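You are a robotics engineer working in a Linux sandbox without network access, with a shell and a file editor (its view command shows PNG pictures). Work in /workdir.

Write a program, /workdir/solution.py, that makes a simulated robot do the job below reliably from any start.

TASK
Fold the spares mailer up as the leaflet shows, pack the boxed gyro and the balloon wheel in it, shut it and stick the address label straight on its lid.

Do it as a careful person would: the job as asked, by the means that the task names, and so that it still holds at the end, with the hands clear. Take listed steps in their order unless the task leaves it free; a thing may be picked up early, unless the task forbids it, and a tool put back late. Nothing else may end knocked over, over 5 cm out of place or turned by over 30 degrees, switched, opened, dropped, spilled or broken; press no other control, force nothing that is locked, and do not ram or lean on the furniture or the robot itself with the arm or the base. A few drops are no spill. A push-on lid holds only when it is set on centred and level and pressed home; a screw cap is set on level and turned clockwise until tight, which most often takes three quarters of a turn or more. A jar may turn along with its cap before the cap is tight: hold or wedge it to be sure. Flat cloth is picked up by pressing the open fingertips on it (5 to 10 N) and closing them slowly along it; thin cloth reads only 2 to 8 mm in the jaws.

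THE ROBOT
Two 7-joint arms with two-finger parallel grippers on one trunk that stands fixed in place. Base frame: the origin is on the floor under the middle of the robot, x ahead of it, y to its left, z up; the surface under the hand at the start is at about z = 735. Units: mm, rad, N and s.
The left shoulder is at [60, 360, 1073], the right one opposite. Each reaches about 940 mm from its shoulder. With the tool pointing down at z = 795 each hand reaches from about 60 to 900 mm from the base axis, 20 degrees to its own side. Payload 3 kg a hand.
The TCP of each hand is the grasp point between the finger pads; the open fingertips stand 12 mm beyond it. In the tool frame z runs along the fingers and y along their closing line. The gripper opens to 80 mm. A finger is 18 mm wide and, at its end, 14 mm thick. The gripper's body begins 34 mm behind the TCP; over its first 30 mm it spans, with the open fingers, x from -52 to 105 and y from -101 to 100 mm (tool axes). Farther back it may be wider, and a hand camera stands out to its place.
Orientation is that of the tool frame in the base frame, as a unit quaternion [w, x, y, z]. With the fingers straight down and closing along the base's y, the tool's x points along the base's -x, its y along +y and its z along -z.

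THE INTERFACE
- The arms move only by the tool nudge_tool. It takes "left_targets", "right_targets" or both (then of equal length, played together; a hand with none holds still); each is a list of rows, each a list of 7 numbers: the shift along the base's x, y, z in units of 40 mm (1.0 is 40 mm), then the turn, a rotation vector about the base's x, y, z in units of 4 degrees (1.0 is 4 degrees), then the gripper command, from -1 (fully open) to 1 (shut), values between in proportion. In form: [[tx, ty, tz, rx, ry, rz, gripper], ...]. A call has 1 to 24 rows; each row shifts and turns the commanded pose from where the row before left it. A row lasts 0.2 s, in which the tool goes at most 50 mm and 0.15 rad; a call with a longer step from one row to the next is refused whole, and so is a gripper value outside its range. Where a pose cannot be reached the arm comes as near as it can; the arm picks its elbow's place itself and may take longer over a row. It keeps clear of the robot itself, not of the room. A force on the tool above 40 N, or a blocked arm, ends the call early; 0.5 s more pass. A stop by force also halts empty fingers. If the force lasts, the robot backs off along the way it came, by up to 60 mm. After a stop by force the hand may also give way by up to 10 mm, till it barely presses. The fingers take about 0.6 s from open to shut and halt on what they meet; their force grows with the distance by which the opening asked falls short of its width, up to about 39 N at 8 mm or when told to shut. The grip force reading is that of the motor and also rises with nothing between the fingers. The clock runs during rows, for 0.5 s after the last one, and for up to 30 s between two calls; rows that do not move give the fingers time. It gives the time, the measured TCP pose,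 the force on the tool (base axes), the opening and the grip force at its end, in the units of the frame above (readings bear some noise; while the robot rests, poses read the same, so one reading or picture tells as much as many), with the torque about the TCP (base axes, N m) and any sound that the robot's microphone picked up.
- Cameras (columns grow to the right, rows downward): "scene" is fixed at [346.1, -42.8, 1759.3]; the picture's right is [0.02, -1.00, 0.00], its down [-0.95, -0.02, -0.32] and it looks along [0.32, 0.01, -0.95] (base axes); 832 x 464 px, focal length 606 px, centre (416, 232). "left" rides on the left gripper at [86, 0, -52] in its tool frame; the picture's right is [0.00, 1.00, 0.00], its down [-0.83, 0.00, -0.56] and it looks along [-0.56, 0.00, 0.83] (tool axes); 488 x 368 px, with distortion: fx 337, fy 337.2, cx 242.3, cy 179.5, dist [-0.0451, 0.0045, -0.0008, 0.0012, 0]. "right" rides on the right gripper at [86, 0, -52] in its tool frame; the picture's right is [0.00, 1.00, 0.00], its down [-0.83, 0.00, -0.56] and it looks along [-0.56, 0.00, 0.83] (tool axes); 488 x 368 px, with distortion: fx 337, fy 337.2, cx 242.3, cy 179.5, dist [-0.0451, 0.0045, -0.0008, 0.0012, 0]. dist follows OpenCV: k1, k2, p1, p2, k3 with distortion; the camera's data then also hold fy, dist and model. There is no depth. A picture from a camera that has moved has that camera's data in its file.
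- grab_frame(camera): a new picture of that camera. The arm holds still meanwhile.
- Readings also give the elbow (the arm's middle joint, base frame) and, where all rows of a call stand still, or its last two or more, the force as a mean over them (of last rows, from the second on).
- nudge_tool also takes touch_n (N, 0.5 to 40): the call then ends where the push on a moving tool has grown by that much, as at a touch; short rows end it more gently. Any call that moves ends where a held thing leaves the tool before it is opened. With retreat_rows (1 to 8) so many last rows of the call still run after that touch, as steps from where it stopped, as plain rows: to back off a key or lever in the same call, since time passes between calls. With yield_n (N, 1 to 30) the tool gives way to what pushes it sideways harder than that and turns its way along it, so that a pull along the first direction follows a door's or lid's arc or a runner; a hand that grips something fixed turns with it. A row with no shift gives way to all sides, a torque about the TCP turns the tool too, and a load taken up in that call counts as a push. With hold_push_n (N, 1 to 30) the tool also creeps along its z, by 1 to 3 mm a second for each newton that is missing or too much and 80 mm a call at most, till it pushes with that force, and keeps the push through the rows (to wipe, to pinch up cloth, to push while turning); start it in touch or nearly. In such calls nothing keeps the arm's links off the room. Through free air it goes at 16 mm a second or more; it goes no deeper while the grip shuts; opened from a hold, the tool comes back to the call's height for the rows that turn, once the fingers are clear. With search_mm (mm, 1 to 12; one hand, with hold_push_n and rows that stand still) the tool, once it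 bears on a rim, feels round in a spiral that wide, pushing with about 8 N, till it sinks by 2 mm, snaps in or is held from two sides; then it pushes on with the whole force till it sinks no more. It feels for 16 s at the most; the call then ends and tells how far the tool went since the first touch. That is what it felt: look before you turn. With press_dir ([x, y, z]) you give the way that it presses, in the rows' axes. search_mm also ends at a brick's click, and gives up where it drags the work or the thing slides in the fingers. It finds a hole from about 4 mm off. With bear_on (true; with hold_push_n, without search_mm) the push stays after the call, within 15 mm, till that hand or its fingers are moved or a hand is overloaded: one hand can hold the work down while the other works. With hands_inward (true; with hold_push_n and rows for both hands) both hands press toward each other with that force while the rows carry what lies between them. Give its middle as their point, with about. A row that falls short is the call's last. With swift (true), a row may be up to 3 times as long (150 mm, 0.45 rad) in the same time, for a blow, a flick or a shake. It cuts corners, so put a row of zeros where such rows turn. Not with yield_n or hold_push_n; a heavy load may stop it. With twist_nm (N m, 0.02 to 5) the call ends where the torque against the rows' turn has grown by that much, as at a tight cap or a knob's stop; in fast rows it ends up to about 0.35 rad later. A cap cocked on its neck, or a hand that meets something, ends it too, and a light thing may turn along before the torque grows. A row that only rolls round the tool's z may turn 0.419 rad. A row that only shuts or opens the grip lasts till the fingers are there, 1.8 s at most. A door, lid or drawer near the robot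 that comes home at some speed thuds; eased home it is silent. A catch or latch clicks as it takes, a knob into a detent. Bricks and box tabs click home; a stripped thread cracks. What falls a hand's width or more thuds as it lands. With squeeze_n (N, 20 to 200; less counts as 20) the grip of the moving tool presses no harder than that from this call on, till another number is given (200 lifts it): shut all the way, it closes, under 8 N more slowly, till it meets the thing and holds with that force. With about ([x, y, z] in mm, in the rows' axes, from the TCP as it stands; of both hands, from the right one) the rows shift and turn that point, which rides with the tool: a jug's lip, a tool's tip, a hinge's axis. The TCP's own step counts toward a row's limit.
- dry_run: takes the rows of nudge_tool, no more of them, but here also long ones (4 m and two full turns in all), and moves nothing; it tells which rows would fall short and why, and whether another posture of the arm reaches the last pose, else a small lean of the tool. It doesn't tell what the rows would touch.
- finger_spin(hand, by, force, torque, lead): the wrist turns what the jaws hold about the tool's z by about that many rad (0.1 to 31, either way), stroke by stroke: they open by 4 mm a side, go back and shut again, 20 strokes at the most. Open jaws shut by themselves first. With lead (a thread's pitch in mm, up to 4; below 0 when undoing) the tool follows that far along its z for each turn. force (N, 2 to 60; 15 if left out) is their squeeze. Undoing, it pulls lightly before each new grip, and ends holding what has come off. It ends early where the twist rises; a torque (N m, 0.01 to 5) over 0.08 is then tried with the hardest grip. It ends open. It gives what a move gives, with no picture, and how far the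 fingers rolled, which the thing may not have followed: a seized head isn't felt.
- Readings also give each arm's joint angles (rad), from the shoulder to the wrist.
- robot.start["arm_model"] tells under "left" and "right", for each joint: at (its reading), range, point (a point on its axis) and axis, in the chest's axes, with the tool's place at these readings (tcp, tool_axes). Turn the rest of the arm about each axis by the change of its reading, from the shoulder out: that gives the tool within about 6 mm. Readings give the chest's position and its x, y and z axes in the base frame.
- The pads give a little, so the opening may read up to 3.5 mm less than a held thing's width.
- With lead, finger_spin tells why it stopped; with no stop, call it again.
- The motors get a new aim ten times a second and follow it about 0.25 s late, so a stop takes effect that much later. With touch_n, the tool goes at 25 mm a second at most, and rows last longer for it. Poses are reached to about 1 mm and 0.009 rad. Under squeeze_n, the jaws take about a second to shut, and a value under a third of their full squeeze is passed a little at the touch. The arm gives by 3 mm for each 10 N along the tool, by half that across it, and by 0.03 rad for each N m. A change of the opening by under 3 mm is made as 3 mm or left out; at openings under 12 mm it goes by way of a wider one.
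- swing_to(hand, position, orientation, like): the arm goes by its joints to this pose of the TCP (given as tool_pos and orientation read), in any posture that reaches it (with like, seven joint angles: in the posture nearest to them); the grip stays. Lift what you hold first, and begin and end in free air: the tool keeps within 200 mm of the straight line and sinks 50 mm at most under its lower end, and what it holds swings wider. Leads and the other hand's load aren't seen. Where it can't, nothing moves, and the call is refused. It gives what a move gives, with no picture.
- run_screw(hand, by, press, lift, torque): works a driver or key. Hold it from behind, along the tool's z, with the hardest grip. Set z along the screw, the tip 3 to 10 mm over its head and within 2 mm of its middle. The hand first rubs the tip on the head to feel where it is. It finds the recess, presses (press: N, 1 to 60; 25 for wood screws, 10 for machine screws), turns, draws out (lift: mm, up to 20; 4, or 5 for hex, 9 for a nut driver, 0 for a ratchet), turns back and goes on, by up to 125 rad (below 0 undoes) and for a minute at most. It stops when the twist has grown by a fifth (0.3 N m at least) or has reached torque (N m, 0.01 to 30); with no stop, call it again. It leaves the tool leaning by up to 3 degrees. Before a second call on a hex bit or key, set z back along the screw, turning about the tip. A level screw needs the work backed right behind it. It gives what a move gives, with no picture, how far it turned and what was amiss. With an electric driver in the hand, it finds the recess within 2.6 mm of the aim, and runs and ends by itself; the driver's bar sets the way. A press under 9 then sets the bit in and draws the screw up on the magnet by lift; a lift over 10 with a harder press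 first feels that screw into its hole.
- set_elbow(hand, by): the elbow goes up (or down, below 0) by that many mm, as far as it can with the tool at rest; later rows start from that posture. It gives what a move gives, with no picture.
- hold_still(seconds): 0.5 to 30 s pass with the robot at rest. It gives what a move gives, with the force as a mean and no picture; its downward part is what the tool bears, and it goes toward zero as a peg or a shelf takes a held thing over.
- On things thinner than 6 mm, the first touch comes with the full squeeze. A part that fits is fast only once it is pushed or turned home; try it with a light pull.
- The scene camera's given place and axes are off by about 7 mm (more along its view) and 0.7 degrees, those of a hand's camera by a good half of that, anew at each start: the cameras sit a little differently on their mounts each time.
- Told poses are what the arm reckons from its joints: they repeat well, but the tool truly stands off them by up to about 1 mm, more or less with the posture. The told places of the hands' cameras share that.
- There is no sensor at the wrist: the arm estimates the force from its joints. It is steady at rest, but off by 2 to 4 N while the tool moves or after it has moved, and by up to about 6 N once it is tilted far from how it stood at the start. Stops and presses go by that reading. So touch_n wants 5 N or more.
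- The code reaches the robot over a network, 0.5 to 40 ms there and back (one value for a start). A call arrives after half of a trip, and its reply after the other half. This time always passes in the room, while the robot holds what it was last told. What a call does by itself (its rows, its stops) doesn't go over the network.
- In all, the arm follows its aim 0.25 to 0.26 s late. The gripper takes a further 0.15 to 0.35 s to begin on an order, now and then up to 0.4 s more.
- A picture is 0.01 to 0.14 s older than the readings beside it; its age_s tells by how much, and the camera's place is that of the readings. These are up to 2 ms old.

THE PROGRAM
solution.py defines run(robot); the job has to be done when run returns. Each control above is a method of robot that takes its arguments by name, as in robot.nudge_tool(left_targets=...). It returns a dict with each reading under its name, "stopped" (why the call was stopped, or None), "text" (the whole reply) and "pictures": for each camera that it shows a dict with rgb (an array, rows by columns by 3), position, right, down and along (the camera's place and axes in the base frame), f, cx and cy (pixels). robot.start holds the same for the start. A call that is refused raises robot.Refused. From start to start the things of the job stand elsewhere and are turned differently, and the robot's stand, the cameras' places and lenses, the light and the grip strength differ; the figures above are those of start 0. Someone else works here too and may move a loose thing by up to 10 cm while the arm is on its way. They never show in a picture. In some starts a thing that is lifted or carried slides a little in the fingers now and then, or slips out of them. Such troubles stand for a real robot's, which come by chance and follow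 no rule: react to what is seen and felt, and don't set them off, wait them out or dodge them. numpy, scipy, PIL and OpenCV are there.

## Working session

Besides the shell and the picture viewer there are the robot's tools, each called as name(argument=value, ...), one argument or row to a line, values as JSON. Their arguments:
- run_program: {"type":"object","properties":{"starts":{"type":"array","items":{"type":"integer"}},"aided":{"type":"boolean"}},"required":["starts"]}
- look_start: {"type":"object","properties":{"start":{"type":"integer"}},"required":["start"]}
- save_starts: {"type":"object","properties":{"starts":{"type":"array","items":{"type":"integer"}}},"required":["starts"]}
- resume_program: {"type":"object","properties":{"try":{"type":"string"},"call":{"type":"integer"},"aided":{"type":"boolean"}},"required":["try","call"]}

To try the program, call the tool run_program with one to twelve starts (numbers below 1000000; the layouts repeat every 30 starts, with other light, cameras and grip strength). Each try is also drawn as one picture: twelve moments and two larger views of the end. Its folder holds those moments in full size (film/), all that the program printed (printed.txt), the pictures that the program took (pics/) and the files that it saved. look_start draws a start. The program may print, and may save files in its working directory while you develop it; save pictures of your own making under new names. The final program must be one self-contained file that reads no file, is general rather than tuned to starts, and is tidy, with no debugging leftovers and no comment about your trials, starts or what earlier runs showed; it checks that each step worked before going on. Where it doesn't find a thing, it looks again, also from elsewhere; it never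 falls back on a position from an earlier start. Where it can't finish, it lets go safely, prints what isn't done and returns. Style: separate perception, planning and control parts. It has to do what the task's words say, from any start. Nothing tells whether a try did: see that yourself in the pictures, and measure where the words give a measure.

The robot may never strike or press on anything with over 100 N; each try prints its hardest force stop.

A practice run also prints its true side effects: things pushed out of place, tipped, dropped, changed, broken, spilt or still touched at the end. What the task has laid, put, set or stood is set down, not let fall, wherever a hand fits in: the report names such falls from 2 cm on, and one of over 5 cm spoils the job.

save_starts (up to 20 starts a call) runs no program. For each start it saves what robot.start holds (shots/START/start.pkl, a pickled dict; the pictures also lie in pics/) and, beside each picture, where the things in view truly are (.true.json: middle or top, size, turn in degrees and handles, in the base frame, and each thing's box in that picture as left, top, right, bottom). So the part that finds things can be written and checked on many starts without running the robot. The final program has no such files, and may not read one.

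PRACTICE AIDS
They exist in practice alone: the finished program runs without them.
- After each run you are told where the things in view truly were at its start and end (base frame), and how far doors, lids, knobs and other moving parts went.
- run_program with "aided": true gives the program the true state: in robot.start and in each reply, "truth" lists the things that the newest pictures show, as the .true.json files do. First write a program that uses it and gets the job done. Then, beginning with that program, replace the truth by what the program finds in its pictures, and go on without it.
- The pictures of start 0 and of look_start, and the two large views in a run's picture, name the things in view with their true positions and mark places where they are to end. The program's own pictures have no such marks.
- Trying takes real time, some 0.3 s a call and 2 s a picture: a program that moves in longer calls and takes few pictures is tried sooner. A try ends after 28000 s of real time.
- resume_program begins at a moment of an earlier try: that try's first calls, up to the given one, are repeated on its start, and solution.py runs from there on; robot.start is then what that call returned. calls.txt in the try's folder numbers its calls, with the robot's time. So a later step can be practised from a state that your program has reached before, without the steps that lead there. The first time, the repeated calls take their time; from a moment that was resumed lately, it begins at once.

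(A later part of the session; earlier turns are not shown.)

```bash
cd /workdir; cat src/a_base.py src/d_control.py
```

```text
"""Fold the spares mailer, pack the gyro and the wheel, shut it and stick the label on.

Parts: geometry (what the things look like), perception (where they are), control (how the
arms move), planning (where the hands go) and the job (the steps and their checks).
Lengths are in mm and angles in degrees. A mailer's frame has u ahead, v to the left and z up
from the middle of its base panel.
"""
import math
import re
from typing import NamedTuple

import cv2
import numpy as np
from scipy.spatial.transform import Rotation, Slerp

HANDS = ("left", "right")
SIDE = {"left": 1, "right": -1}
OTHER = {"left": "right", "right": "left"}


class Trouble(Exception):
    """A step did not work."""


# ------------------------------------------------------------------ geometry

BOARD_Z = 747.0
CARD = 3.0
CARD_Z = BOARD_Z + CARD / 2
HALF_BASE = 56.5
WALL = 57.5
LID = 110.0
LABEL_Z = 822.0 - CARD_Z


def sin(degrees):
    return math.sin(math.radians(degrees))


def cos(degrees):
    return math.cos(math.radians(degrees))


def rot_x(degrees):
    c, s = cos(degrees), sin(degrees)
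    return np.array([[1, 0, 0], [0, c, -s], [0, s, c]])


def rot_y(degrees):
    c, s = cos(degrees), sin(degrees)
    return np.array([[c, 0, s], [0, 1, 0], [-s, 0, c]])


def rot_z(degrees):
    c, s = cos(degrees), sin(degrees)
    return np.array([[c, -s, 0], [s, c, 0], [0, 0, 1]])


class Frame:
    """An origin and axes in the base frame."""

    def __init__(self, origin, axes):
        self.origin = np.asarray(origin, float)
        self.axes = axes

    @classmethod
    def on_board(cls, x, y, yaw=0.0, z=0.0):
        return cls((x, y, CARD_Z + z), rot_z(yaw))

    @classmethod
    def of(cls, state):
        return cls.on_board(state["x"], state["y"], state["yaw"], state.get("z", 0.0))

    def state(self):
        return {"x": self.origin[0], "y": self.origin[1],
                "yaw": math.degrees(math.atan2(self.axes[1, 0], self.axes[0, 0]))}

    def point(self, local):
        return self.origin + np.asarray(local, float) @ self.axes.T

    def local(self, point):
        return (np.asarray(point, float) - self.origin) @ self.axes

    def moved(self, offset, turn=np.eye(3)):
        return Frame(self.point(offset), self.axes @ turn)

    def hinged(self, pivot, turn):
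        return self.moved(pivot - turn @ pivot, turn)


class Slab:
    """A convex outline with a thickness, and points spread along its edges."""

    def __init__(self, outline, low, high, spacing=5.0, blind=()):
        corners = np.array(outline, float)
        if cv2.contourArea(corners.astype(np.float32), True) < 0:
            corners = corners[::-1]
        self.corners, self.high = corners, high
        normals, offsets, points, tangents = [(0, 0, 1), (0, 0, -1)], [high, -low], [], []
        for a, b in zip(corners, np.roll(corners, -1, 0)):
            length = np.linalg.norm(b - a)
            along = (b - a) / length
            normals.append((along[1], -along[0], 0))
            offsets.append(along[1] * a[0] - along[0] * a[1])
            count = max(1, round(length / spacing))
            for k in range(count):
                u, v = a + (b - a) * (k + 0.5) / count
                if not any(u0 < abs(u) < u1 and v0 < abs(v) < v1 for u0, u1, v0, v1 in blind):
                    points += [(u, v, low), (u, v, high)]
                    tangents += [(*along, 0)] * 2
            if high - low > 2 * spacing:
                heights = np.arange(low + spacing / 2, high, spacing)
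                points += [(*a, z) for z in heights]
                tangents += [(0, 0, 1)] * len(heights)
        self.normals, self.offsets = np.array(normals, float), np.array(offsets, float)
        self.points, self.tangents = np.array(points, float), np.array(tangents, float)

    def crossed(self, eye, rays):
        """Which rays from the eye (all in the slab's own frame) pass through it."""
        slope = rays @ self.normals.T
        reach = (self.offsets - self.normals @ eye) / np.where(np.abs(slope) < 1e-12, 1e-12, slope)
        enter = np.where(slope < 0, reach, 0).max(1)
        return enter < np.where(slope >= 0, reach, np.inf).min(1)


class Solid:
    """A rigid thing on the board: one slab, placed by x, y and yaw."""

    def __init__(self, name, outline, low, high, colour, turns, spacing=4.0):
        self.name, self.colour, self.turns = name, colour, turns
        self.slabs = {"body": Slab(outline, low, high, spacing)}

    def frames(self, state):
        return {"body": Frame.of(state)}


class Mailer:
    """The die-cut blank: panels that turn about their creases by the angles of a state."""

    name, colour, turns = "mailer", "card", range(-45, 46, 3)

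    def __init__(self):
        def both(half):
            return half + [(u, -v) for u, v in half[::-1]]

        outlines = {
            "base": both([(-56.5, 98), (56.5, 98)]),
            "front": both([(-56.5, 95), (-114, 95)]),
            "back": both([(56.5, 95), (114, 95)]),
            "lid": both([(114, 88), (225, 88)]),
            "tuck": both([(224, 83), (260, 83), (272, 77), (278, 62)]),
        }
        self.creases = {"front": ("base", "u", -56.5), "back": ("base", "u", 56.5),
                        "lid": ("back", "u", 114), "tuck": ("lid", "u", 224)}
        ear = [(59.5, 95), (59.5, 145), (63, 148.6), (96.5, 148.6), (110.4, 124.6), (112.4, 95)]
        wing = [(118, 87), (121, 100.5), (131, 113), (146, 125.6), (164.5, 136.5), (200.3, 136.5), (218.7, 87)]
        flaps = {
            "front ear": ("front", 95, [(-u, v) for u, v in ear]),
            "back ear": ("back", 95, ear),
            "outer": ("base", 98, [(-58, 98), (58, 98), (58, 158), (-58, 158)]),
            "top": ("{} outer", 156.5, [(-54, 156.5), (54, 156.5), (54, 163.5), (-54, 163.5)]),
            "inner": ("{} top", 163.5, [(-54, 163.5), (54, 163.5), (50.7, 220.4), (-50.7, 220.4)]),
            "wing": ("lid", 87, wing),
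        }
        for hand, side in SIDE.items():
            for name, (parent, v_crease, outline) in flaps.items():
                outlines[f"{hand} {name}"] = [(u, side * v) for u, v in outline]
                self.creases[f"{hand} {name}"] = (parent.format(hand), "v", side * v_crease)
        notch_and_tabs = [(105, 120, -1, 14), (15, 45, 215, 225)]
        self.slabs = {name: Slab(outline, -CARD / 2, CARD / 2, blind=notch_and_tabs)
                      for name, outline in outlines.items()}

    def frames(self, state):
        frames = {"base": Frame.of(state)}
        for name, (parent, across, at) in self.creases.items():
            angle = math.copysign(1, at) * state.get(name, 0.0)
            if across == "u":
                frames[name] = frames[parent].hinged(np.array([at, 0, 0]), rot_y(-angle))
            else:
                frames[name] = frames[parent].hinged(np.array([0, at, 0]), rot_x(angle))
        return frames


def rectangle(length, width):
    return [(a * length / 2, b * width / 2) for a, b in ((1, 1), (-1, 1), (-1, -1), (1, -1))]


def circle(radius):
    return [(radius * cos(a), radius * sin(a)) for a in range(0, 360, 15)]


MAILER = Mailer()
BOARD = Solid("board", rectangle(394, 894), -1.6, -1.5, "dark", range(-8, 9, 2), 12.0)
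GYRO = Solid("boxed gyro", rectangle(45, 75), -1.5, 15.5, "blue", range(-90, 90, 10))
WHEEL = Solid("balloon wheel", circle(12.5), 14.9, 15.0, "yellow", [0])
LABEL = Solid("address label", rectangle(90, 66), -0.1, 0.0, "white", range(-30, 31, 5))


# ------------------------------------------------------------------- control

class Slipped(Trouble):
    """What a hand carried has left its fingers."""


class Pose(NamedTuple):
    position: np.ndarray
    axes: np.ndarray
    opening: float


class Leg:
    """Poses to pass in one motion, by at most step mm and turn degrees in a row of 0.2 s."""

    def __init__(self, *poses, step=45.0, turn=8.0):
        self.poses, self.step, self.turn = poses, step, turn

    def rows_between(self, a, b):
        turn = math.degrees(Rotation.from_matrix(b.axes @ a.axes.T).magnitude())
        shift = np.linalg.norm(b.position - a.position)
        return max(1, math.ceil(shift / self.step), math.ceil(turn / self.turn))


GENTLE = 1.7


def between(a, b, count):
    turning = Slerp([0, 1], Rotation.from_matrix([a.axes, b.axes]))
    return [Pose(a.position + (b.position - a.position) * share, turning(share).as_matrix(), b.opening)
            for share in np.arange(1, count + 1) / count]


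class Arms:
    """Moves the hands through poses and keeps track of where each one is told to be."""

    ROWS_IN_A_CALL = 24

    def __init__(self, robot):
        self.robot, self.reading = robot, robot.start
        self.aim = {hand: self.reached(hand) for hand in HANDS}

    def reached(self, hand):
        w, x, y, z = self.reading[f"{hand}_orientation"]
        return Pose(np.array(self.reading[f"{hand}_tool_pos"], float),
                    Rotation.from_quat([x, y, z, w]).as_matrix(), self.width(hand))

    def width(self, hand):
        return float(self.reading[f"{hand}_gripper_width"])

    def force(self, hand):
        return float(np.linalg.norm(self.reading[f"{hand}_wrist_force"]))

    def wait(self, seconds):
        self._call(self.robot.hold_still, seconds=seconds)

    def shoot(self, camera):
        return self.robot.grab_frame(camera=camera)["pictures"][camera]

    def move(self, hand, *legs, **options):
        for leg in legs:
            self.move_both({hand: leg}, **options)

    def move_both(self, legs, carrying=False, **options):
        """Run one leg for each hand named; they pass their poses at the same moments."""
        paths = {hand: [self.aim[hand]] for hand in legs}
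        for poses in zip(*(leg.poses for leg in legs.values())):
            targets = dict(zip(legs, poses))
            count = max(legs[hand].rows_between(paths[hand][-1], targets[hand]) for hand in legs)
            for hand, path in paths.items():
                path += between(path[-1], targets[hand], count)
        self._play({hand: path[1:] for hand, path in paths.items()}, carrying, options)

    def grip(self, hand, opening, **options):
        self.move(hand, Leg(self.aim[hand]._replace(opening=opening)), **options)

    def swing(self, hand, pose, posture):
        """Go to a pose in free air by the joints, in the posture nearest to the given one."""
        x, y, z, w = Rotation.from_matrix(pose.axes).as_quat().tolist()
        self._call(self.robot.swing_to, hand=hand, position=pose.position.tolist(),
                   orientation=[w, x, y, z], like=list(posture))
        self._take_over(hand)
        if self.reading["stopped"]:
            raise Trouble(f"the {hand} arm {self.reading['stopped']}")

    def _call(self, control, **arguments):
        try:
            self.reading = control(**arguments)
        except self.robot.Refused as refusal:
            raise Trouble(f"a move was refused: {refusal}") from refusal

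    def _take_over(self, hand):
        self.aim[hand] = self.reached(hand)._replace(opening=self.aim[hand].opening)

    def _rows(self, hand, poses):
        rows = []
        for a, b in zip([self.aim[hand]] + poses, poses):
            turn = np.degrees(Rotation.from_matrix(b.axes @ a.axes.T).as_rotvec())
            rows.append([*((b.position - a.position) / 40).tolist(), *(turn / 4).tolist(),
                         float(np.clip(1 - b.opening / 40, -1, 1))])
        return rows

    def _play(self, paths, carrying, options):
        done, total = 0, len(next(iter(paths.values())))
        while done < total:
            part = {hand: path[done:done + self.ROWS_IN_A_CALL] for hand, path in paths.items()}
            rows = {f"{hand}_targets": self._rows(hand, poses) for hand, poses in part.items()}
            self._call(self.robot.nudge_tool, **rows, **options)
            self.aim.update({hand: poses[-1] for hand, poses in part.items()})
            why = self.reading["stopped"]
            if not why:
                self._check_arrival(paths)
                done += self.ROWS_IN_A_CALL
                continue
            resting = {hand: self.aim[hand] for hand in HANDS if hand not in paths}
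            for hand in HANDS:
                self._take_over(hand)
            self._resume_holding(resting)
            if "left the tool" not in why:
                if "touch_n" in options and "blocked" not in why:
                    return
                raise Trouble(why.split(";")[0])
            if carrying:
                raise Slipped("it slipped out of the fingers")
            row = re.search(r"row (\d+)", why)
            done = min(done + (max(1, int(row.group(1)) - 1) if row else self.ROWS_IN_A_CALL), total - 1)

    def _resume_holding(self, resting):
        """A stop relaxes both arms, so a hand that was holding the work down has to press again."""
        for hand, pose in resting.items():
            if np.linalg.norm(pose.position - self.aim[hand].position) > 1.5:
                self.move(hand, Leg(pose, step=GENTLE))

    def _check_arrival(self, hands):
        for hand in hands:
            if np.linalg.norm(self.reached(hand).position - self.aim[hand].position) > 22:
                self._take_over(hand)
                raise Trouble(f"the {hand} hand fell short of its pose")
```

```bash
cd /workdir; cat src/e_plan.py
```

```text
# ------------------------------------------------------------------ planning

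DOWN = np.diag([-1.0, 1.0, -1.0])
OPEN, SHUT = 80.0, 0.0
LABEL_POSTURE = (-0.4, 0.8, 1.06, 2.3, -2.26, 1.04, 0.65)


def elbow_out(spin):
    """Joint angles that keep an arm's elbow away from the other arm."""
    return (-0.25, 0.8, 0.8, 2.1, -0.95, 0.65, 0.85 - math.radians(spin))


class Plan:
    """Poses of one hand in a frame, mirrored so that v counts toward the hand's own side."""

    def __init__(self, frame, hand):
        self.frame, self.hand, self.side = frame, hand, SIDE[hand]

    def at(self, u, v, z, opening, spin=0, back=0, out=0, point=(0, 0, 12)):
        """The pose that puts a point of the tool at u, v, z.

        From pointing down with its camera toward the robot, the hand spins its camera to its own
        side, then leans away from the robot (back) and to its own side (out).
        """
        side = self.side
        axes = self.frame.axes @ rot_x(-side * out) @ rot_y(back) @ rot_z(-side * spin) @ DOWN
        offset = axes @ (point[0], side * point[1], point[2])
        return Pose(self.frame.point((u, side * v, z)) - offset, axes, opening)

    def shifted(self, pose, u, v, z):
        return pose._replace(position=pose.position + self.frame.axes @ (u, self.side * v, z))


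class LookPlan(Plan):
    """Places for a hand's camera."""

    def overviews(self):
        return [self.at(-10, 190, 380, OPEN, back=15), self.at(10, 330, 330, OPEN, back=10),
                self.at(90, 150, 380, OPEN, back=15), self.at(-50, 250, 300, OPEN, back=20)]

    def calibration(self):
        return [self.at(70, 190, 260, OPEN, 90, out=-15), self.corner(),
                self.at(-10, 140, 260, OPEN, back=15)]

    def side_views(self):
        return [self.at(60, 320, 280, OPEN, back=10), self.at(130, 380, 330, OPEN, back=10),
                self.at(0, 250, 380, OPEN, back=15), self.at(60, 330, 300, OPEN, 90)]

    def corner(self):
        return self.at(-20, 190, 170, OPEN, 40)

    def beside(self):
        return self.at(10, 210, 190, OPEN, 90)

    def above(self, height=200):
        return self.at(-30, 0, height, OPEN, back=5)


class PushPlan(Plan):
    """Sliding the flat blank with shut fingertips against its edges."""

    def _tip(self, edge, gap, z):
        return self.at(edge * (66 + gap), 185, z, SHUT, spin=-90)

    def edge_toward(self, goal):
        """1 if this side has to be pushed on its rear edge to reach the goal, -1 for its front edge."""
        return 1 if goal.local(self.frame.point((0, self.side * 185, 0)))[0] > -3 else -1

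    def hover(self, goal):
        return Leg(self._tip(self.edge_toward(goal), 8, 120), self._tip(self.edge_toward(goal), 8, 50))

    def lengthwise(self, goal):
        edge, end = self.edge_toward(goal), PushPlan(goal, self.hand)
        return [Leg(self._tip(edge, 8, 4), step=15), Leg(self._tip(edge, 8, -1.5), step=GENTLE),
                Leg(end._tip(edge, 0, -1.5), step=5), Leg(end._tip(edge, 5, 0), end._tip(edge, 5, 120))]

    def inward(self, distance, station):
        """Push on the side wall's end or, if the hand would come near the feeder there, on the front ear."""
        near = max(station.local(self.frame.point((u, self.side * v, 0)))[0] for u, v in ((0, 345), (27, 260)))
        u, touch = (-25, 237) if near < 74 else (-80, 162)

        def tip(v, z):
            return self.at(u, touch + v, z, SHUT)
        return [Leg(tip(9, 120), tip(9, 4)), Leg(tip(9, -1.5), step=GENTLE),
                Leg(tip(-distance, -1.5), step=5), Leg(tip(5 - distance, 0), tip(5 - distance, 120))]


class BackWallPlan(Plan):
    """Creasing the back wall: one hand works from the front and one from the rear."""

    def _pin(self, z):
        return self.at(101, 60, z, SHUT, 180, 25, 10, (7, -10, 12))

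    def to_pin(self):
        return Leg(self.at(90, 150, 120, SHUT, 60), self._pin(60), self._pin(6))

    def pin(self):
        return Leg(self._pin(-6), step=GENTLE)

    def unpin(self):
        return Leg(self.at(110, 70, 40, SHUT, 180, 15, 10), self.at(150, 120, 200, SHUT, 180),
                   self.at(205, 160, 205, OPEN, 165))

    def to_front_edge(self):
        return Leg(self.at(-120, 120, 120, SHUT, back=-10), self.at(-135, 75, 60, SHUT, back=-24),
                   self.at(-121, 75, 0, SHUT, back=-24, point=(-9, 0, -18)))

    def _under_base(self, angle):
        out = np.clip((angle - 20) / 2, 0, 20)
        radius, u, along = (170.5, 56.5, -10) if angle < 66 else (148, 55, 12)
        return self.at(u - radius * cos(angle), 75, radius * sin(angle), SHUT, 0, -24, out, (-9, 0, along))

    def lift_base(self):
        return [Leg(*map(self._under_base, (0, 2, 4, 7, 10, 14, 20)), step=8),
                Leg(*map(self._under_base, range(30, 81, 10))), Leg(*map(self._under_base, (90, 103)))]

    def lower_base(self):
        return Leg(*map(self._under_base, (90, 80, 70, 60, 50, 45)))

    def _over_base(self, u, z):
        return self.at(u, 40, z, SHUT, back=-5)

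    def around_base(self):
        return Leg(self.at(-100, 75, 90, SHUT, 0, -15, 10), self._over_base(-115, 175),
                   self._over_base(-40, 175))

    def tip_base_down(self):
        """Laying the base flat again raises the back wall and the lid."""
        arc = [self._over_base(56.5 - 150 * cos(a), 150 * sin(a) + 4) for a in (60, 50, 40, 30, 20, 10, 3)]
        return [Leg(*arc, step=20), self.off_base()]

    def _on_base(self, z):
        return self.at(-48, 0, z, OPEN, back=-20, point=(7, 0, 12))

    def to_base(self):
        return Leg(self._on_base(40), self._on_base(6))

    def hold_base(self):
        return Leg(self._on_base(-9), step=GENTLE)

    def off_base(self):
        return Leg(self.at(-70, 20, 50, OPEN, back=-15), self.at(-70, 150, 170, OPEN, 40))

    def _behind(self, u, z, back, spin=180, v=99, out=10):
        return self.at(u, v, z, OPEN, spin, back, out, (-9, 46, 12))

    def _on_wall(self, angle):
        return self._behind(56.5 + 46 * cos(angle) + 1.5 * sin(angle), 46 * sin(angle) - 1.5 * cos(angle),
                            25, 180, np.interp(angle, (100, 125), (99, 78)),
                            np.interp(angle, (105, 135), (10, 2)))

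    def to_rear(self):
        return Leg(self._behind(228, 170, 0, 160, 105), self._behind(228, 40, 0, 160, 105))

    def overfold(self):
        return [Leg(self._behind(195, 35, 5, 170), self._behind(150, 35, 18), self._behind(100, 42, 25),
                    self._on_wall(80), self._on_wall(90), step=22),
                Leg(*map(self._on_wall, (100, 110, 120, 135)), step=6),
                Leg(*map(self._on_wall, (145, 150, 155, 160)), step=2.5)]

    def overfold_to(self, angle):
        return Leg(self._on_wall(angle), step=GENTLE)

    def release(self):
        return [Leg(*map(self._on_wall, (135, 125, 110, 95)), step=12),
                Leg(self._behind(110, 50, 20), self._behind(160, 80, 10), step=20),
                Leg(self.at(185, 170, 260, OPEN, 180), self.at(70, 220, 240, OPEN, 90))]


class FrontWallPlan(Plan):
    """Raising the front wall, and holding the box by it."""

    def _on_base(self, z):
        return self.at(-10, 85, z, OPEN, -12)

    def to_base(self):
        return Leg(self.at(-10, 150, 220, OPEN, -12), self._on_base(100), self._on_base(5))

    def hold_base(self):
        return Leg(self._on_base(-11), step=GENTLE)

    def off_base(self):
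        return Leg(self.at(-10, 120, 90, OPEN, -12), LookPlan(self.frame, self.hand).corner())

    def _at_edge(self, angle):
        return self.at(-56.5 - 57.5 * cos(angle), 80, 57.5 * sin(angle), 44, 90, -24, point=(0, -22, 0))

    def to_edge(self):
        edge = self._at_edge(0)
        return Leg(self.shifted(edge, -15, 10, 120), self.shifted(edge, -15, 0, 60),
                   self.shifted(edge, -8, 0, 30))

    def astride(self, opening, z=30.0):
        return self.at(-56.5 + 0.03 * z, 80 if self.hand == "left" else 68, z, opening, 90, 2)

    def raise_wall(self):
        return [Leg(self.shifted(self._at_edge(0), -6, 0, 0), step=15),
                Leg(*map(self._at_edge, (0, 5, 10, 20, 30, 45, 60, 70)), step=8),
                Leg(self.astride(44), step=8), Leg(self.astride(SHUT))]

    def take(self):
        return [Leg(self.at(-60, 140, 110, 40, 90), self.astride(40, 80), self.astride(40)),
                Leg(self.astride(SHUT))]

    def slide(self):
        return [Leg(self.astride(SHUT, 30.5), step=6), Leg(self.astride(SHUT, 26), step=GENTLE)]

    def let_go(self):
        return [Leg(self.astride(40, 28)), Leg(self.astride(40, 90), self.at(-50, 190, 130, OPEN, 90))]


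class SideWallPlan(Plan):
    """Folding in the two ears of one side, then rolling its wall over them into the slots."""

    EAR_OVERFOLD = 158

    def _hook(self, u, v, opening=OPEN, raised=0):
        return self.at(u, v, np.interp(u, (30, 97), (22, 30)), opening, 90,
                       np.interp(u, (50, 97), (0, -11)), 30, (0, opening / 2, 12 + raised))

    def _back_ear(self, angle, z=None):
        z = np.interp(angle, (20, 70, 100, 150), (34, 32, 22, 12)) if z is None else z
        along = np.interp(angle, (70, 95), (0, 12))
        return self.at(58 - 42 * sin(angle) + 1.5 * cos(angle), 95 + 42 * cos(angle) + 1.5 * sin(angle),
                       z + 0.85 * (12 - along), OPEN, 0, np.interp(angle, (20, 90), (-30, -22)), 0,
                       (np.interp(angle, (80, 100), (9, -9)), -53, along))

    def _front_ear(self, angle):
        return self.at(-56.5 + 35 * sin(angle) - 1.5 * cos(angle), 95 + 35 * cos(angle) + 1.5 * sin(angle),
                       25, OPEN, 0, np.interp(angle, (70, 110), (-8, 4)), 0,
                       (np.interp(angle, (80, 100), (-9, 9)), -53, 12))

    def fold_back_ear(self):
        start, hooked = self._back_ear(8), self._hook(55, 137, 50)
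        return [Leg(self._hook(97, 150, raised=70), self._hook(97, 138), step=30),
                Leg(self._hook(55, 137), hooked, hooked, hooked, self._hook(20, 134, 50), step=15),
                Leg(self._hook(35, 137, 50), self._hook(40, 150, 50, 45), self.shifted(start, -25, 40, 25),
                    self.shifted(start, 0, 25, 0), start, step=30),
                Leg(*map(self._back_ear, (25, 40, 55, 70, 80, 90, 100)), step=20),
                Leg(*map(self._back_ear, np.linspace(100, self.EAR_OVERFOLD, 6)[1:]), step=8)]

    def leave_back_ear(self):
        arc = [self._back_ear(angle, 12) for angle in (140, 125, 110, 95)]
        return [Leg(*arc, self.shifted(arc[-1], -5, 25, 0), step=12),
                Leg(self.shifted(self._back_ear(70), -10, 40, 10))]

    def fold_front_ear(self):
        start = self._front_ear(0)
        return [Leg(self.shifted(start, 40, 35, 55)),
                Leg(self.shifted(start, 20, 35, 0), self.shifted(start, -8, 35, 0),
                    self.shifted(start, -8, 0, 0), step=30),
                Leg(*map(self._front_ear, np.linspace(0, self.EAR_OVERFOLD, 13)), step=20)]

    def leave_front_ear(self):
        arc = [self._front_ear(angle) for angle in (140, 125, 110, 95, 80, 70)]
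        return [Leg(*arc, self.shifted(arc[-1], 10, 30, 10), step=20)]

    def right_back_wall(self):
        """Dragging the top of the back ear forward stands the back wall fully upright."""
        def tip(u, z):
            return self.at(u, 93, z, SHUT, back=-15, point=(9, 0, 12))
        return [Leg(tip(34, 80), tip(39, 64)), Leg(tip(38, 56.5), tip(26, 51.5), tip(22, 51.5), step=2),
                Leg(tip(21, 62), step=4), Leg(tip(0, 85))]

    def _finger(self, v, z, out, opening=SHUT, face=13):
        """The inner finger's tip at v, z: its outer face, or with face=0 its pad."""
        return self.at(0, v, z, opening, out=out, point=(0, -opening / 2 - face, 12))

    def raise_wall(self):
        curl = [(216.5, 3, 0), (215, 10, 8), (212.5, 19, 16), (207, 29, 22), (200, 36, 25), (178, 38, 25),
                (170, 52, 25)]
        return [Leg(self._finger(227, 60, 0), self._finger(227, 4, 0)),
                Leg(self._finger(227, -2, 0), self._finger(217, -2, 0), step=GENTLE),
                Leg(*(self._finger(*place) for place in curl), step=5),
                Leg(self._finger(158, 70, 25), self._finger(140, 86, 25), self._finger(120, 97, 25), step=10),
                Leg(self._finger(120, 97, 25, OPEN), self._finger(97, 103, 25, OPEN), step=8)]

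    def over_sprung_wall(self):
        return [Leg(self._finger(97, 140, 25, OPEN), self._finger(97, 103, 25, OPEN), step=25)]

    def _astride(self, z, opening, v=94.5):
        return self.at(0, v, z, opening)

    def roll_wall(self):
        arc = [self._finger(95 + 46 * cos(a), 61 + 46 * sin(a), 25, np.interp(a, (130, 165), (OPEN, 60)))
               for a in (105, 120, 135, 150, 165)]
        return [Leg(*arc, self._finger(50, 59, 25, 55, 0), step=10),
                Leg(self._finger(53, 38, 20, 49.5, 0), self._finger(68, 24, 8, 32, 0), step=5),
                Leg(self._astride(24, 22, 90), step=2),
                Leg(self._astride(24, SHUT, 93), self._astride(24, SHUT))]

    def lock_wall(self, pinch):
        """With the palm on the wall's top, one finger sweeps the tabs over their slots."""
        v = self.side * self.frame.local(pinch.position)[1]

        def palm(z, out):
            return self.at(0, v, z, 36, out=out, point=(0, -13, -34))
        loose = self._astride(24, 36)
        return [Leg(loose, loose, loose, palm(68, 15), step=10),
                Leg(palm(54, 15), palm(54, -14), step=GENTLE, turn=1.5),
                Leg(palm(54, -1), palm(49, -1), step=GENTLE, turn=3),
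                Leg(self._astride(25, 36), self._astride(90, 60))]


class PackPlan(Plan):
    """Carrying a thing from the board into the box; the frame is the box's."""

    def __init__(self, frame, hand, state, spin):
        super().__init__(frame, hand)
        self.thing = Plan(Frame.on_board(state["x"], state["y"]), hand)
        self.spin = spin

    def over_thing(self, z, opening=OPEN):
        return self.thing.at(0, 0, z, opening, self.spin)

    def carry(self, v):
        """Low over the board and wide of the lid's wing, then up and over the wall."""
        u_thing, v_thing, _ = self.frame.local(self.thing.frame.origin)
        wide = max(self.side * v_thing, 265)
        way = [self.over_thing(30, SHUT)]
        if u_thing > 10:
            way += [self.thing.shifted(way[0], 0, wide - self.side * v_thing, 0)]
        way += [self.at(-5, 265, 30, SHUT), self.at(-5, 225, 75, SHUT), self.at(2, v, 75, SHUT),
                self.at(2, v, 35, SHUT)]
        return Leg(*way, step=30)

    def set_down(self, v):
        return Leg(self.at(2, v, 15.5, SHUT), step=4)

    def withdraw(self, v, opening):
        return Leg(self.at(2, v, 100, opening), self.at(-15, 170, 130, OPEN))


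class LidPlan(Plan):
    """Creasing the wings and the tuck flap, and shutting the lid.

    rise is the lid's angle above its shut place.
    """

    UPRIGHT = 95
    TUCKED = 112

    def __init__(self, frame, hand):
        super().__init__(frame, hand)
        self.lid = Plan(frame.moved((HALF_BASE, 0, WALL), rot_y(self.UPRIGHT - 90)), hand)

    def _flap(self, rise, opening, above=0):
        return self.at(HALF_BASE - LID * cos(rise), 40, WALL + LID * sin(rise) + 22 + above, opening, 90)

    def over_flap(self, rise):
        return Leg(self.at(30, 170, 260, OPEN, 90), self._flap(rise, OPEN, 50))

    def pinch_flap(self, rise):
        return [Leg(self._flap(rise, OPEN), step=20), Leg(self._flap(rise, SHUT))]

    def stand_lid(self, rise):
        return Leg(*(self._flap(a, SHUT) for a in np.linspace(rise, self.UPRIGHT, 4)[1:]), step=8)

    def leave_flap(self):
        return [Leg(self._flap(self.UPRIGHT, 60)),
                Leg(self._flap(self.UPRIGHT, 60, 50), self.at(70, 170, 235, 66, 90, out=20))]

    def _wing(self, angle, beside=0, behind=0):
        radius = np.interp(angle, (0, 45, 80, 100, 170), (35, 35, 44, 33, 30))
        ahead = radius * sin(angle) - 1.5 * cos(angle) - behind
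        opening = 66 if angle <= 100 else 2 * ahead - 3
        return self.lid.at(-ahead, 87 + radius * cos(angle) + 1.5 * sin(angle) + beside,
                           np.interp(angle, (30, 110), (72, 56)), opening, 90, 0,
                           np.interp(angle, (20, 110), (48, 66)),
                           (-9, -opening / 2 - np.interp(angle, (80, 100), (14, 0)), 12))

    def beside_wing(self):
        return Leg(self.at(30, 230, 170, 66, 80, out=20), self._wing(0, 65, 22))

    def fold_wing(self):
        return [Leg(self._wing(0, 45, 22), self._wing(0, 0, 22), step=30),
                Leg(*map(self._wing, (0, 15, 30, 45, 60, 80, 100)), step=14),
                Leg(*map(self._wing, range(110, 161, 10)), step=8)]

    def pinch_wing(self, lower=0):
        return self.lid.at(-1.5, 57, 56 - lower, SHUT, 90, 0, 66, (-9, 0, 12))

    def leave_wing(self):
        return [Leg(*map(self._wing, (160, 145, 130, 115, 100)), self._wing(100, 25), step=8),
                Leg(self._wing(100, 70))]

    @staticmethod
    def _on_flap(rise, tuck, radius):
        """The flap's crease, and a point on the flap's outer face, as u and z."""
        crease = np.array([HALF_BASE - LID * cos(rise), WALL + LID * sin(rise)])
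        slope = rise - tuck
        return crease, crease + [1.5 * sin(slope) - radius * cos(slope), 1.5 * cos(slope) + radius * sin(slope)]

    def _tuck(self, tuck):
        u, z = self._on_flap(self.UPRIGHT, tuck, 35)[1]
        face = np.interp(self.UPRIGHT - tuck, (-10, 10), (0, 14))
        return self.at(u, 25, z, 70, 90, point=(0, -35 - face, 12))

    def _straddle(self, rise, tuck, radius, back, slack=0):
        """One fingertip on the flap and the other on the lid, which holds the crease between them."""
        crease, (u, z) = self._on_flap(rise, tuck, radius)
        normal = np.array([sin(rise), cos(rise)])
        opening = ((crease - (u, z)) @ normal + 1.5) / (normal @ (cos(back), -sin(back))) + slack
        return self.at(u, 25, z, opening, 90, back, point=(0, -opening / 2, 12))

    def fold_flap(self):
        return [Leg(self.at(75, 150, 240, 70, 90, out=15), self.shifted(self._tuck(0), 15, 40, 45),
                    self.shifted(self._tuck(0), 15, 0, 0)),
                Leg(*map(self._tuck, (0, 20, 40, 60, 75, 90, 105, self.TUCKED)), step=12),
                Leg(*(self._straddle(self.UPRIGHT, self.TUCKED, 35, 0, slack)
                      for slack in (30, 22, 14, 6, 2)), step=6)]

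    def _on_side_wall(self, depth):
        return self.at(0, 99.5 - 0.27 * depth, 59.5 - depth, 70, 90, out=38, point=(-2, 0, 12))

    def hold_side_wall(self):
        return [Leg(self.at(0, 170, 130, 70, 90, out=38), self._on_side_wall(-35), self._on_side_wall(-8),
                    step=25), Leg(self._on_side_wall(9), step=GENTLE)]

    def leave_side_wall(self):
        return Leg(self._on_side_wall(-40), step=10)

    def guide_flap_in(self):
        stages = [(85, 110, 35, -2), (65, 110, 35, -10), (47, 112, 35, -18), (40, 114, 35, -20),
                  (34, 116, 34, -21), (29, 116, 33, -22), (25, 116, 30, -22), (21, 114, 27, -22)]
        return [Leg(self._straddle(*stage), step=8) for stage in stages]

    def _on_lid(self, rise, back=-5, opening=76):
        return self.at(HALF_BASE - 76 * cos(rise) + 1.5 * sin(rise), 25,
                       WALL + 76 * sin(rise) + 1.5 * cos(rise), opening, 90, back, point=(0, opening / 2, 12))

    def push_lid_home(self):
        return [Leg(self._on_lid(21, -15, 70), step=6), Leg(*map(self._on_lid, (15, 10, 5)), step=3),
                Leg(*map(self._on_lid, (0, -3)), step=GENTLE)]

    def leave_lid(self):
        return Leg(self._on_lid(10), self._on_lid(30), step=8)


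class LabelPlan(Plan):
    """Peeling the label off its feeder (in the label's frame) and laying it on the lid (in the box's)."""

    PLACE = 20
    LID_TOP = 60
    FREE_LENGTH = 78
    LAID = 58

    def _pinch(self, u, v, z, opening):
        return self.at(u, v, z, opening, 90, -45)

    def before_feeder(self):
        return self._pinch(-85, 0, 130, 40)

    def reach(self):
        return [Leg(self._pinch(-65, 0, LABEL_Z + 4, 40)),
                Leg(self._pinch(-45, 0, LABEL_Z + 5, 40), self._pinch(-27, 0, LABEL_Z + 7, 40), step=8)]

    def peel(self):
        arc = [self._pinch(s - 21 - (s + 10) * cos(52), 0, LABEL_Z + (s + 10) * sin(52), SHUT)
               for s in (0, 15, 30, 45, 60, 72)]
        return [Leg(*arc, step=4), Leg(self._pinch(-20, 0, 170, SHUT), step=10)]

    def over_lid(self):
        return Leg(self._pinch(-10, self.PLACE, 150, SHUT), step=20)

    def _laying(self, laid, opening=SHUT):
        free = self.FREE_LENGTH - laid
        return self._pinch(45 - laid - free * cos(47), self.PLACE, self.LID_TOP + free * sin(47), opening)

    def lay(self):
        return [Leg(self._pinch(-4, self.PLACE, self.LID_TOP + 70, SHUT), step=20),
                Leg(self._pinch(-4, self.PLACE, self.LID_TOP + 59, SHUT), step=3),
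                Leg(*map(self._laying, (10, 20, 30, 40, 50, self.LAID)), step=3)]

    def release(self):
        end = self._laying(self.LAID, 12)
        return [Leg(self.shifted(end, 4, 0, 4)),
                Leg(self.shifted(end, -3, 0, 3), self.shifted(end, -22, 0, 3), step=2),
                Leg(self.shifted(end, -40, 0, 8), step=3), Leg(self.shifted(end, -60, 0, 70), step=13)]

    def _on_label(self, depth):
        spot = Plan(self.frame.moved((21, 12 - self.PLACE, self.LID_TOP), rot_z(-45)), self.hand)
        return spot.at(0, -0.3 * depth, -depth, SHUT, 90, out=45, point=(9, 0, 12))

    def hold_down(self):
        spot = self._on_label(0)
        return [Leg(self.shifted(spot, 50, 60, 90), self.shifted(spot, 15, 15, 25), self._on_label(-6), step=25),
                Leg(self._on_label(7), step=GENTLE)]

    def lift_off(self):
        spot = self._on_label(0)
        return Leg(self.shifted(spot, 15, 15, 25), self.shifted(spot, 30, 150, 100), step=25)

    def dab(self, u):
        """Both fingertips press one stretch of the label on, near its two long edges."""
        def tips(height):
            return self.at(u, -self.side * self.PLACE, self.LID_TOP + height, 30)
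        return [Leg(tips(15), tips(3), step=15), Leg(tips(-5), step=GENTLE), Leg(tips(15), step=10)]
```

```bash
cd /workdir; cat src/f_job.py; cat build.py; cat dev/hooks.py
```

```text
# ----------------------------------------------------------------------- job

WORK_AREA = ((430, 900), (-650, 650))
STATION_FROM_BOARD = -118


class Job:
    """The steps of the job, each with the look or the feel that shows it has worked."""

    def __init__(self, robot):
        self.arms = Arms(robot)
        self.mounts = {camera: np.zeros(len(Fit.MOUNT_SPREAD)) for camera in HANDS}
        self.box = {}
        self.places = {}
        self.station = None

    def steps(self):
        return [
            ("finding the things", self.survey),
            ("placing the blank", self.place_blank),
            ("raising the back wall", self.raise_back_wall),
            ("creasing the back wall", self.crease_back_wall),
            ("raising the front wall", self.raise_front_wall),
            ("folding the right ears", lambda: self.fold_ears("right")),
            ("locking the right wall", lambda: self.lock_side_wall("right")),
            ("changing hands", self.change_hands),
            ("folding the left ears", lambda: self.fold_ears("left")),
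            ("locking the left wall", lambda: self.lock_side_wall("left")),
            ("letting go of the tray", self.leave_tray),
            ("packing the gyro", lambda: self.pack(GYRO, -36, 45)),
            ("packing the wheel", lambda: self.pack(WHEEL, 36, 52)),
            ("creasing the wings", self.crease_wings),
            ("shutting the lid", self.shut_lid),
            ("peeling the label", self.peel_label),
            ("sticking the label on", self.stick_label),
        ]

    # looking

    def plan(self, kind, hand, *more):
        return kind(Frame.of(self.box), hand, *more)

    def look(self, *hands):
        self.arms.wait(0.5)
        return [View(hand, self.arms.shoot(hand), self.mounts) for hand in hands]

    def look_from(self, poses):
        self.arms.move_both({hand: Leg(pose) for hand, pose in poses.items()})
        return self.look(*poses)

    def look_around(self, hands, *places):
        """Views of the mailer from some of a LookPlan's places."""
        return [view for place in places
                for view in self.look_from({hand: place(self.plan(LookPlan, hand)) for hand in hands})]

    def track(self, views, loose=(), reach=12):
        """Bring the mailer's state up to date; loose gives the creases whose angles are in doubt."""
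        fit = Fit(MAILER, self.box, {"x": 8, "y": 8, "yaw": 3, **dict(loose)}, views, reach)
        if fit.support() < 0.25:
            raise Trouble("the mailer is not where or how it should be")
        self.box = fit.state
        return fit

    def turn_elbow_out(self, hand, spin):
        self.arms.swing(hand, self.arms.aim[hand], elbow_out(spin))

    # the flat blank

    def survey(self):
        front = Frame.on_board(565, 0)
        views = []
        for poses in zip(*(LookPlan(front, hand).overviews() for hand in HANDS)):
            views += self.look_from(dict(zip(HANDS, poses)))
            blank, score = search(MAILER, views, WORK_AREA)
            if score > 0.3:
                break
        else:
            raise Trouble("the mailer was not found")
        self.box = blank
        for poses in zip(*(self.plan(LookPlan, hand).calibration() for hand in HANDS)):
            views += self.look_from(dict(zip(HANDS, poses)))
        fit = Fit(MAILER, blank, {"x": 20, "y": 20, "yaw": 5}, views, 20, HANDS)
        board = find(BOARD, views, around(blank, 200))
        if fit.support() < 0.5 or board is None:
            raise Trouble("the mailer and its board could not be made out")
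        self.box, self.station = fit.state, Frame.of(board).moved((STATION_FROM_BOARD, 0, 0))

    def place_blank(self):
        """Push the blank until its front wall overhangs the board, where a finger gets under it."""
        for _ in range(6):
            u, v, _ = self.station.local(Frame.of(self.box).origin)
            square = -10 < u < 6 and abs(self.box["yaw"] - self.station.state()["yaw"]) < 3
            if square and v > -6:
                return
            if square or v < -30:
                self.arms.move("right", *self.plan(PushPlan, "right").inward(8 - v, self.station))
            else:
                goal = self.station.moved((0, v, 0))
                plans = {hand: self.plan(PushPlan, hand) for hand in HANDS}
                self.arms.move_both({hand: plans[hand].hover(goal) for hand in HANDS})
                for legs in zip(*(plans[hand].lengthwise(goal) for hand in HANDS)):
                    self.arms.move_both(dict(zip(HANDS, legs)))
            views = self.look_around(HANDS, LookPlan.corner)
            self.box = search(MAILER, views, around(self.box, 130))[0]
            self.track(views)
        raise Trouble("the blank would not slide into place")

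    def raise_back_wall(self):
        arms = self.arms
        front, rear = self.plan(BackWallPlan, "left"), self.plan(BackWallPlan, "right")
        arms.move_both({"left": front.to_front_edge(), "right": rear.to_pin()})
        arms.move("right", rear.pin())
        arms.move("left", *front.lift_base())
        arms.wait(5)
        arms.move("left", front.lower_base())
        arms.move_both({"left": front.around_base(), "right": rear.unpin()})
        arms.move("left", *front.tip_base_down())
        self.box["back"] = 48
        self.track(self.look(*HANDS), {"back": 8, "lid": 3}, 20)

    def crease_back_wall(self):
        """Card springs back, so the wall is folded far over to come to rest upright."""
        arms = self.arms
        front, rear = self.plan(BackWallPlan, "left"), self.plan(BackWallPlan, "right")
        arms.move_both({"left": front.to_base(), "right": rear.to_rear()})
        arms.move("left", front.hold_base())
        arms.move("right", *rear.overfold())
        for angle in (165, 170):
            if arms.force("right") < 30:
                arms.move("right", rear.overfold_to(angle))
                arms.wait(1)
        arms.wait(9)
        arms.move("right", *rear.release())
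        arms.move("left", front.off_base())
        self.box.update({"back": 89, "lid": -23, "left back ear": -30, "right back ear": -25})
        self.track(self.look(*HANDS), {"back": 5, "lid": 10, "left back ear": 10, "right back ear": 10})

    # the tray

    def raise_front_wall(self):
        arms = self.arms
        holder, lifter = self.plan(FrontWallPlan, "right"), self.plan(FrontWallPlan, "left")
        self.turn_elbow_out("left", 40)
        arms.move_both({"left": lifter.to_edge(), "right": holder.to_base()})
        arms.move("right", holder.hold_base())
        arms.move("left", *lifter.raise_wall())
        if not 0.5 < arms.width("left") < 6:
            raise Trouble("the front wall is not between the fingers")
        arms.move("right", holder.off_base())
        self.box["front"] = 90
        self.slide_box("left", 0)

    def slide_box(self, holder, v):
        """The hand that holds the front wall slides the box to v at the station and presses it down."""
        self.box.update(self.station.moved((0, v, 0)).state())
        self.arms.move(holder, *self.plan(FrontWallPlan, holder).slide())

    def fold_ears(self, hand):
        self.track(self.look_around([hand], LookPlan.corner, LookPlan.beside), {"lid": 5, "back": 2})
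        plan = self.plan(SideWallPlan, hand)
        self.arms.move(hand, *plan.fold_back_ear())
        self.arms.wait(6)
        self.arms.move(hand, *plan.leave_back_ear(), *plan.fold_front_ear())
        self.arms.wait(6)
        self.arms.move(hand, *plan.leave_front_ear(), *plan.right_back_wall())
        self.box.update({f"{hand} front ear": 93, f"{hand} back ear": 93, "back": 90})

    def lock_side_wall(self, hand):
        arms = self.arms
        self.track(self.look_around([hand], LookPlan.corner), reach=6)
        plan = self.plan(SideWallPlan, hand)
        arms.move(hand, *plan.raise_wall(), *plan.roll_wall())
        arms.move(hand, *plan.lock_wall(arms.reached(hand)))
        self.box.update({f"{hand} {panel}": 90 for panel in ("front ear", "back ear", "outer", "top", "inner")})
        self.track(self.look_around([hand], LookPlan.corner), reach=6)

    def change_hands(self):
        self.turn_elbow_out("right", 40)
        self.arms.move("right", *self.plan(FrontWallPlan, "right").take())
        if not 0.5 < self.arms.width("right") < 6:
            raise Trouble("the front wall is not between the fingers")
        self.arms.move("left", *self.plan(FrontWallPlan, "left").let_go())
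        self.turn_elbow_out("left", 90)
        self.slide_box("right", -32)

    def leave_tray(self):
        self.slide_box("right", 5)
        self.arms.move("right", *self.plan(FrontWallPlan, "right").let_go())
        self.track(self.look_around(HANDS, LookPlan.beside, LookPlan.corner), {"lid": 5})

    # the contents

    def locate(self, shape, hand, z=0.0):
        """Look for a thing on one side of the board, from one place after another."""
        views = []
        for pose in LookPlan(self.station, hand).side_views():
            views += self.look_from({hand: pose})
            state = find(shape, views, WORK_AREA, z)
            if state is not None:
                return state
        raise Trouble(f"the {shape.name} was not found")

    def pack(self, shape, v, width):
        arms, hand = self.arms, "left"
        state = self.locate(shape, hand)
        spin = (110 - state["yaw"]) % 180 - 20 if shape is GYRO else 0
        plan = self.plan(PackPlan, hand, state, spin)
        arms.move(hand, Leg(plan.over_thing(150), plan.over_thing(45)))
        state = find(shape, self.look(hand), around(state, 30)) or state
        plan = self.plan(PackPlan, hand, state, spin)
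        arms.move(hand, Leg(plan.over_thing(25), plan.over_thing(4), step=12))
        arms.grip(hand, SHUT, squeeze_n=25)
        arms.wait(0.5)
        if abs(arms.width(hand) - width) > 6:
            raise Trouble(f"the {shape.name} is not between the fingers")
        arms.move(hand, plan.carry(v), plan.set_down(v), carrying=True)
        arms.grip(hand, width + 9, squeeze_n=200)
        arms.move(hand, plan.withdraw(v, width + 9))

    # the lid

    def crease_wings(self):
        arms = self.arms
        self.track(self.look_around(HANDS, LookPlan.beside), {"lid": 5})
        left, right = self.plan(LidPlan, "left"), self.plan(LidPlan, "right")
        rise = 180 - self.box["back"] - self.box["lid"]
        arms.move_both({"left": left.beside_wing(), "right": right.over_flap(rise)})
        arms.move("right", *right.pinch_flap(rise), right.stand_lid(rise))
        arms.move("left", *left.fold_wing(), Leg(left.pinch_wing()))
        loosen, leave = right.leave_flap()
        arms.move("right", loosen)
        arms.move("left", Leg(left.pinch_wing(lower=6), step=GENTLE))
        arms.move("right", leave, Leg(right.beside_wing().poses[-1]), *right.fold_wing(), Leg(right.pinch_wing()))
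        arms.wait(5)
        arms.move("right", *right.leave_wing(), *right.fold_flap())
        arms.move("left", *left.leave_wing())
        self.box.update({"lid": -4, "tuck": 107, "left wing": 103, "right wing": 103})

    def shut_lid(self):
        arms = self.arms
        self.track(self.look_around(["left"], LookPlan.beside, LookPlan.corner), {"lid": 3})
        left, right = self.plan(LidPlan, "left"), self.plan(LidPlan, "right")
        arms.move("left", *left.hold_side_wall())
        arms.move("right", *right.guide_flap_in(), *right.push_lid_home())
        arms.wait(2)
        arms.move("right", right.leave_lid())
        arms.move("left", left.leave_side_wall())
        self.box.update({"lid": 91, "tuck": 88})
        self.track(self.look_around(HANDS, LookPlan.beside, LookPlan.corner))

    # the label

    def peel_label(self):
        arms, hand = self.arms, "right"
        state = self.locate(LABEL, hand, LABEL_Z)
        feeder = Frame.on_board(state["x"], state["y"], state["yaw"])
        views = self.look_from({hand: LookPlan(feeder, hand).above()})
        views += self.look_from({hand: Plan(feeder, hand).at(-20, 20, 220, 40, 90)})
        state = find(LABEL, views, around(state, 30), LABEL_Z)
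        plan = LabelPlan(Frame.on_board(state["x"], state["y"], state["yaw"]), hand)
        arms.move(hand, Leg(plan.at(-90, 60, 220, 40, 90, -10)))
        arms.swing(hand, plan.before_feeder(), LABEL_POSTURE)
        arms.move(hand, *plan.reach())
        self.look(hand)
        arms.grip(hand, SHUT)
        arms.move(hand, *plan.peel(), carrying=True)

    def stick_label(self):
        arms = self.arms
        left, right = self.plan(LabelPlan, "left"), self.plan(LabelPlan, "right")
        arms.move("right", right.over_lid(), carrying=True)
        self.look(*HANDS)
        arms.move("right", *right.lay())
        arms.move("left", *left.hold_down())
        arms.move("right", *right.release())
        arms.move("left", left.lift_off())
        arms.move("right", Leg(right.at(-90, 220, 200, OPEN, 90, -30)))
        self.look_around(["left"], LookPlan.above)
        for u in (34, 11, -11, -34):
            arms.move("left", *left.dab(u))
        self.look_around(["left"], LookPlan.above, LookPlan.corner)

    def give_up(self):
        pass


def run(robot):
    job = Job(robot)
    steps = job.steps()
    for index, (name, step) in enumerate(steps):
        try:
            step()
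        except Trouble as trouble:
            job.give_up()
            print(f"Stopped while {name}: {trouble}.")
            print("Not done:", ", ".join(name for name, _ in steps[index:]))
            return
    print("The mailer is packed, shut and labelled.")
# usage: build.py final | dev [stop step] | resume RUNDIR step [stop step]
import sys,glob,pickle,base64
a=sys.argv[1:]; s=''.join(open(f).read() for f in sorted(glob.glob('/workdir/src/*.py')))
if a[0]!='final':
    s+=open('/workdir/dev/hooks.py').read(); stop=None; res='None'
    if a[0]=='resume':
        d=glob.glob('/workdir/runs/'+a[1]+'/**/dev.pkl',recursive=True)[0]; S=pickle.load(open(d,'rb'))['states']; k=[n for n in S if a[2] in n][0]
        res='pickle.loads(base64.b64decode(%r))'%base64.b64encode(S[k]); print('resume',k,'call',pickle.loads(S[k])['n']); stop=a[3] if len(a)>3 else None
    elif len(a)>1: stop=a[1]
    s+='_STOP=%r\n_RESUME=%s\n'%(stop,res)
compile(s,'solution.py','exec'); open('/workdir/solution.py','w').write(s)


# ---- dev hooks (practice only)
import pickle,base64,sys,traceback,time
np.set_printoptions(precision=1,suppress=True,linewidth=200)
_SH={'front wall':'F','back wall':'B','lid':'lid','left front ear':'LFe','right front ear':'RFe','left back ear':'LBe','right back ear':'RBe','left outer wall':'Lo','left wall top':'Lt','left inner wall':'Li','right outer wall':'Ro','right wall top':'Rt','right inner wall':'Ri','left lid wing':'Lw','right lid wing':'Rw','tuck flap':'T'}
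_D=dict(n=0,T={},log=[],pics=[],fits=[],states={},ang={},calls=[])
def _log(*a): _D['log'].append(' '.join(str(x) for x in a))
def _where():
    f=sys._getframe(2); out=[]
    while f:
        if isinstance(f.f_locals.get('self'),Job) and f.f_code.co_name!='<lambda>' and f.f_code.co_name[0] not in '<_': out.append('%s:%d'%(f.f_code.co_name,f.f_lineno-f.f_code.co_firstlineno))
        f=f.f_back
    return out[-1] if out else '-'
def _truth(r):
    for t in r.get('truth',[]): _D['T'][t['name']]=t
    return {t['name']:t for t in r.get('truth',[])}
class _Robot:
    def __init__(s,r): s.r=r; s.start=r.start; s.Refused=r.Refused; _truth(r.start)
    def __getattr__(s,n):
        def f(**k):
            r=getattr(s.r,n)(**k); _D['n']+=1; T=_truth(r)
            if n=='grab_frame': r['pictures'][k['camera']]['n']=_D['n']; return r
            if 'clock' not in r: return r
            m=T.get('spares mailer'); ang={_SH.get(x[14:],x[14:]):t['now'] for x,t in sorted(T.items()) if 'now' in t}
            ch=' '.join('%s=%.0f'%(a,v) for a,v in ang.items() if abs(v-_D['ang'].get(a,0))>1.5)
            for a,v in ang.items():
                if abs(v-_D['ang'].get(a,0))>1.5: _D['ang'][a]=v
            it=' '.join('%s%s'%(x[-5:],[int(c) for c in T[x]['centre']]+[int(T[x]['yaw']+90),T[x]['tilt']]) for x in ('boxed gyro','balloon wheel','address label') if x in T and _D.get(x)!=(T[x]['centre'],T[x]['yaw']) and not _D.update({x:(T[x]['centre'],T[x]['yaw'])}))
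            hs=[h for h in HANDS if h+'_targets' in k or k.get('hand')==h]
            _log('%d t%.0f %s %s'%(_D['n'],r['clock'],_where(),''.join(h[0] for h in hs) or 'w'),('%d,%d,%d y%g t%g'%(*m['centre'],m['yaw']+90,m['tilt'])) if m else '-',ch,it,'|',
                 ' '.join('%s%s w%.0f'%(h[0],str(np.round(r[h+'_wrist_force']).astype(int).tolist()).replace(' ',''),r[h+'_gripper_width'])+(' q6=%.2f'%r[h+'_joint angles'][5] if r[h+'_joint angles'][5]<0.3 else '') for h in HANDS),r.get('sound') or '',('STOP '+r['stopped'][:110]) if r['stopped'] else '')
            if n=='swing_to': _log('   q',r[k['hand']+'_joint angles'])
            _D['last']=r; _D['calls'].append(dict(n=_D['n'],name=n,args=k,where=_where(),stopped=r['stopped'],**{x:r[x] for x in r if x.startswith(('left_','right_'))}))
            return r
        return f
_vi=View.__init__
def _vinit(s,name,shot,mounts): _vi(s,name,shot,mounts); s.n=shot.get('n',0)
View.__init__=_vinit
_fi=Fit.__init__
def _finit(s,shape,guess,spread,views,reach=12.0,cameras=()):
    _fi(s,shape,guess,spread,views,reach,cameras)
    t=_D['T'].get({'mailer':'spares mailer'}.get(getattr(shape,'name',''),getattr(shape,'name','')))
    err=np.array([s.state['x']-t['centre'][0],s.state['y']-t['centre'][1],(s.state['yaw']-t['yaw'])%180-90]) if t and 'x' in s.state else None
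    _log('   FIT',getattr(shape,'name',''),[v.n for v in views],'err',err,'sup %.2f n%d'%(s.support(),len(s.names)),' '.join('%s=%.1f(%.1f)'%(k,s.state[k],s.error[k]) for k in spread))
    _D['fits'].append(dict(n=_D['n'],shape=getattr(shape,'name',''),guess=dict(guess),spread=dict(spread),views=[(v.n,v.name) for v in views],reach=reach,state=dict(s.state),mounts={k:v.copy() for k,v in views[0].mounts.items()},truth=dict(_D['T'])))
Fit.__init__=_finit
_steps=Job.steps
def _devsteps(job):
    out=[]; names=[n for n,_ in _steps(job)]
    first=names.index(_RESUME['step']) if _RESUME else 0
    if _RESUME:
        job.__dict__.update({k:(Frame(*v) if k=='station' and v else v) for k,v in _RESUME['job'].items()}); job.arms.aim={h:Pose(*p) for h,p in _RESUME['aim'].items()}
        _D['n']=_RESUME['n']; job.arms.reading=dict(job.arms.reading)
    for name,step in _steps(job)[first:]:
        def go(name=name,step=step):
            if name==_STOP: raise Trouble('dev stop')
            _log('==',name,'after call',_D['n'])
            _D['states'][name]=pickle.dumps(dict(step=name,n=_D['n'],aim={h:tuple(p) for h,p in job.arms.aim.items()},job={k:((v.origin,v.axes) if k=='station' and v else v) for k,v in job.__dict__.items() if k!='arms'}))
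            step()
        out.append((name,go))
    return out
Job.steps=_devsteps
_run=run
def run(robot):
    try: _run(_Robot(robot))
    except Exception: _log(traceback.format_exc()); print(traceback.format_exc()[-400:])
    r=_D.get('last')
    if r: _log('END',_D['ang'],[(r[h+'_elbow'],r[h+'_joint angles']) for h in HANDS])
    open('log.txt','w').write('\n'.join(_D['log'])+'\n'); pickle.dump(dict(fits=_D['fits'],states=_D['states'],calls=_D['calls']),open('dev.pkl','wb'))
```

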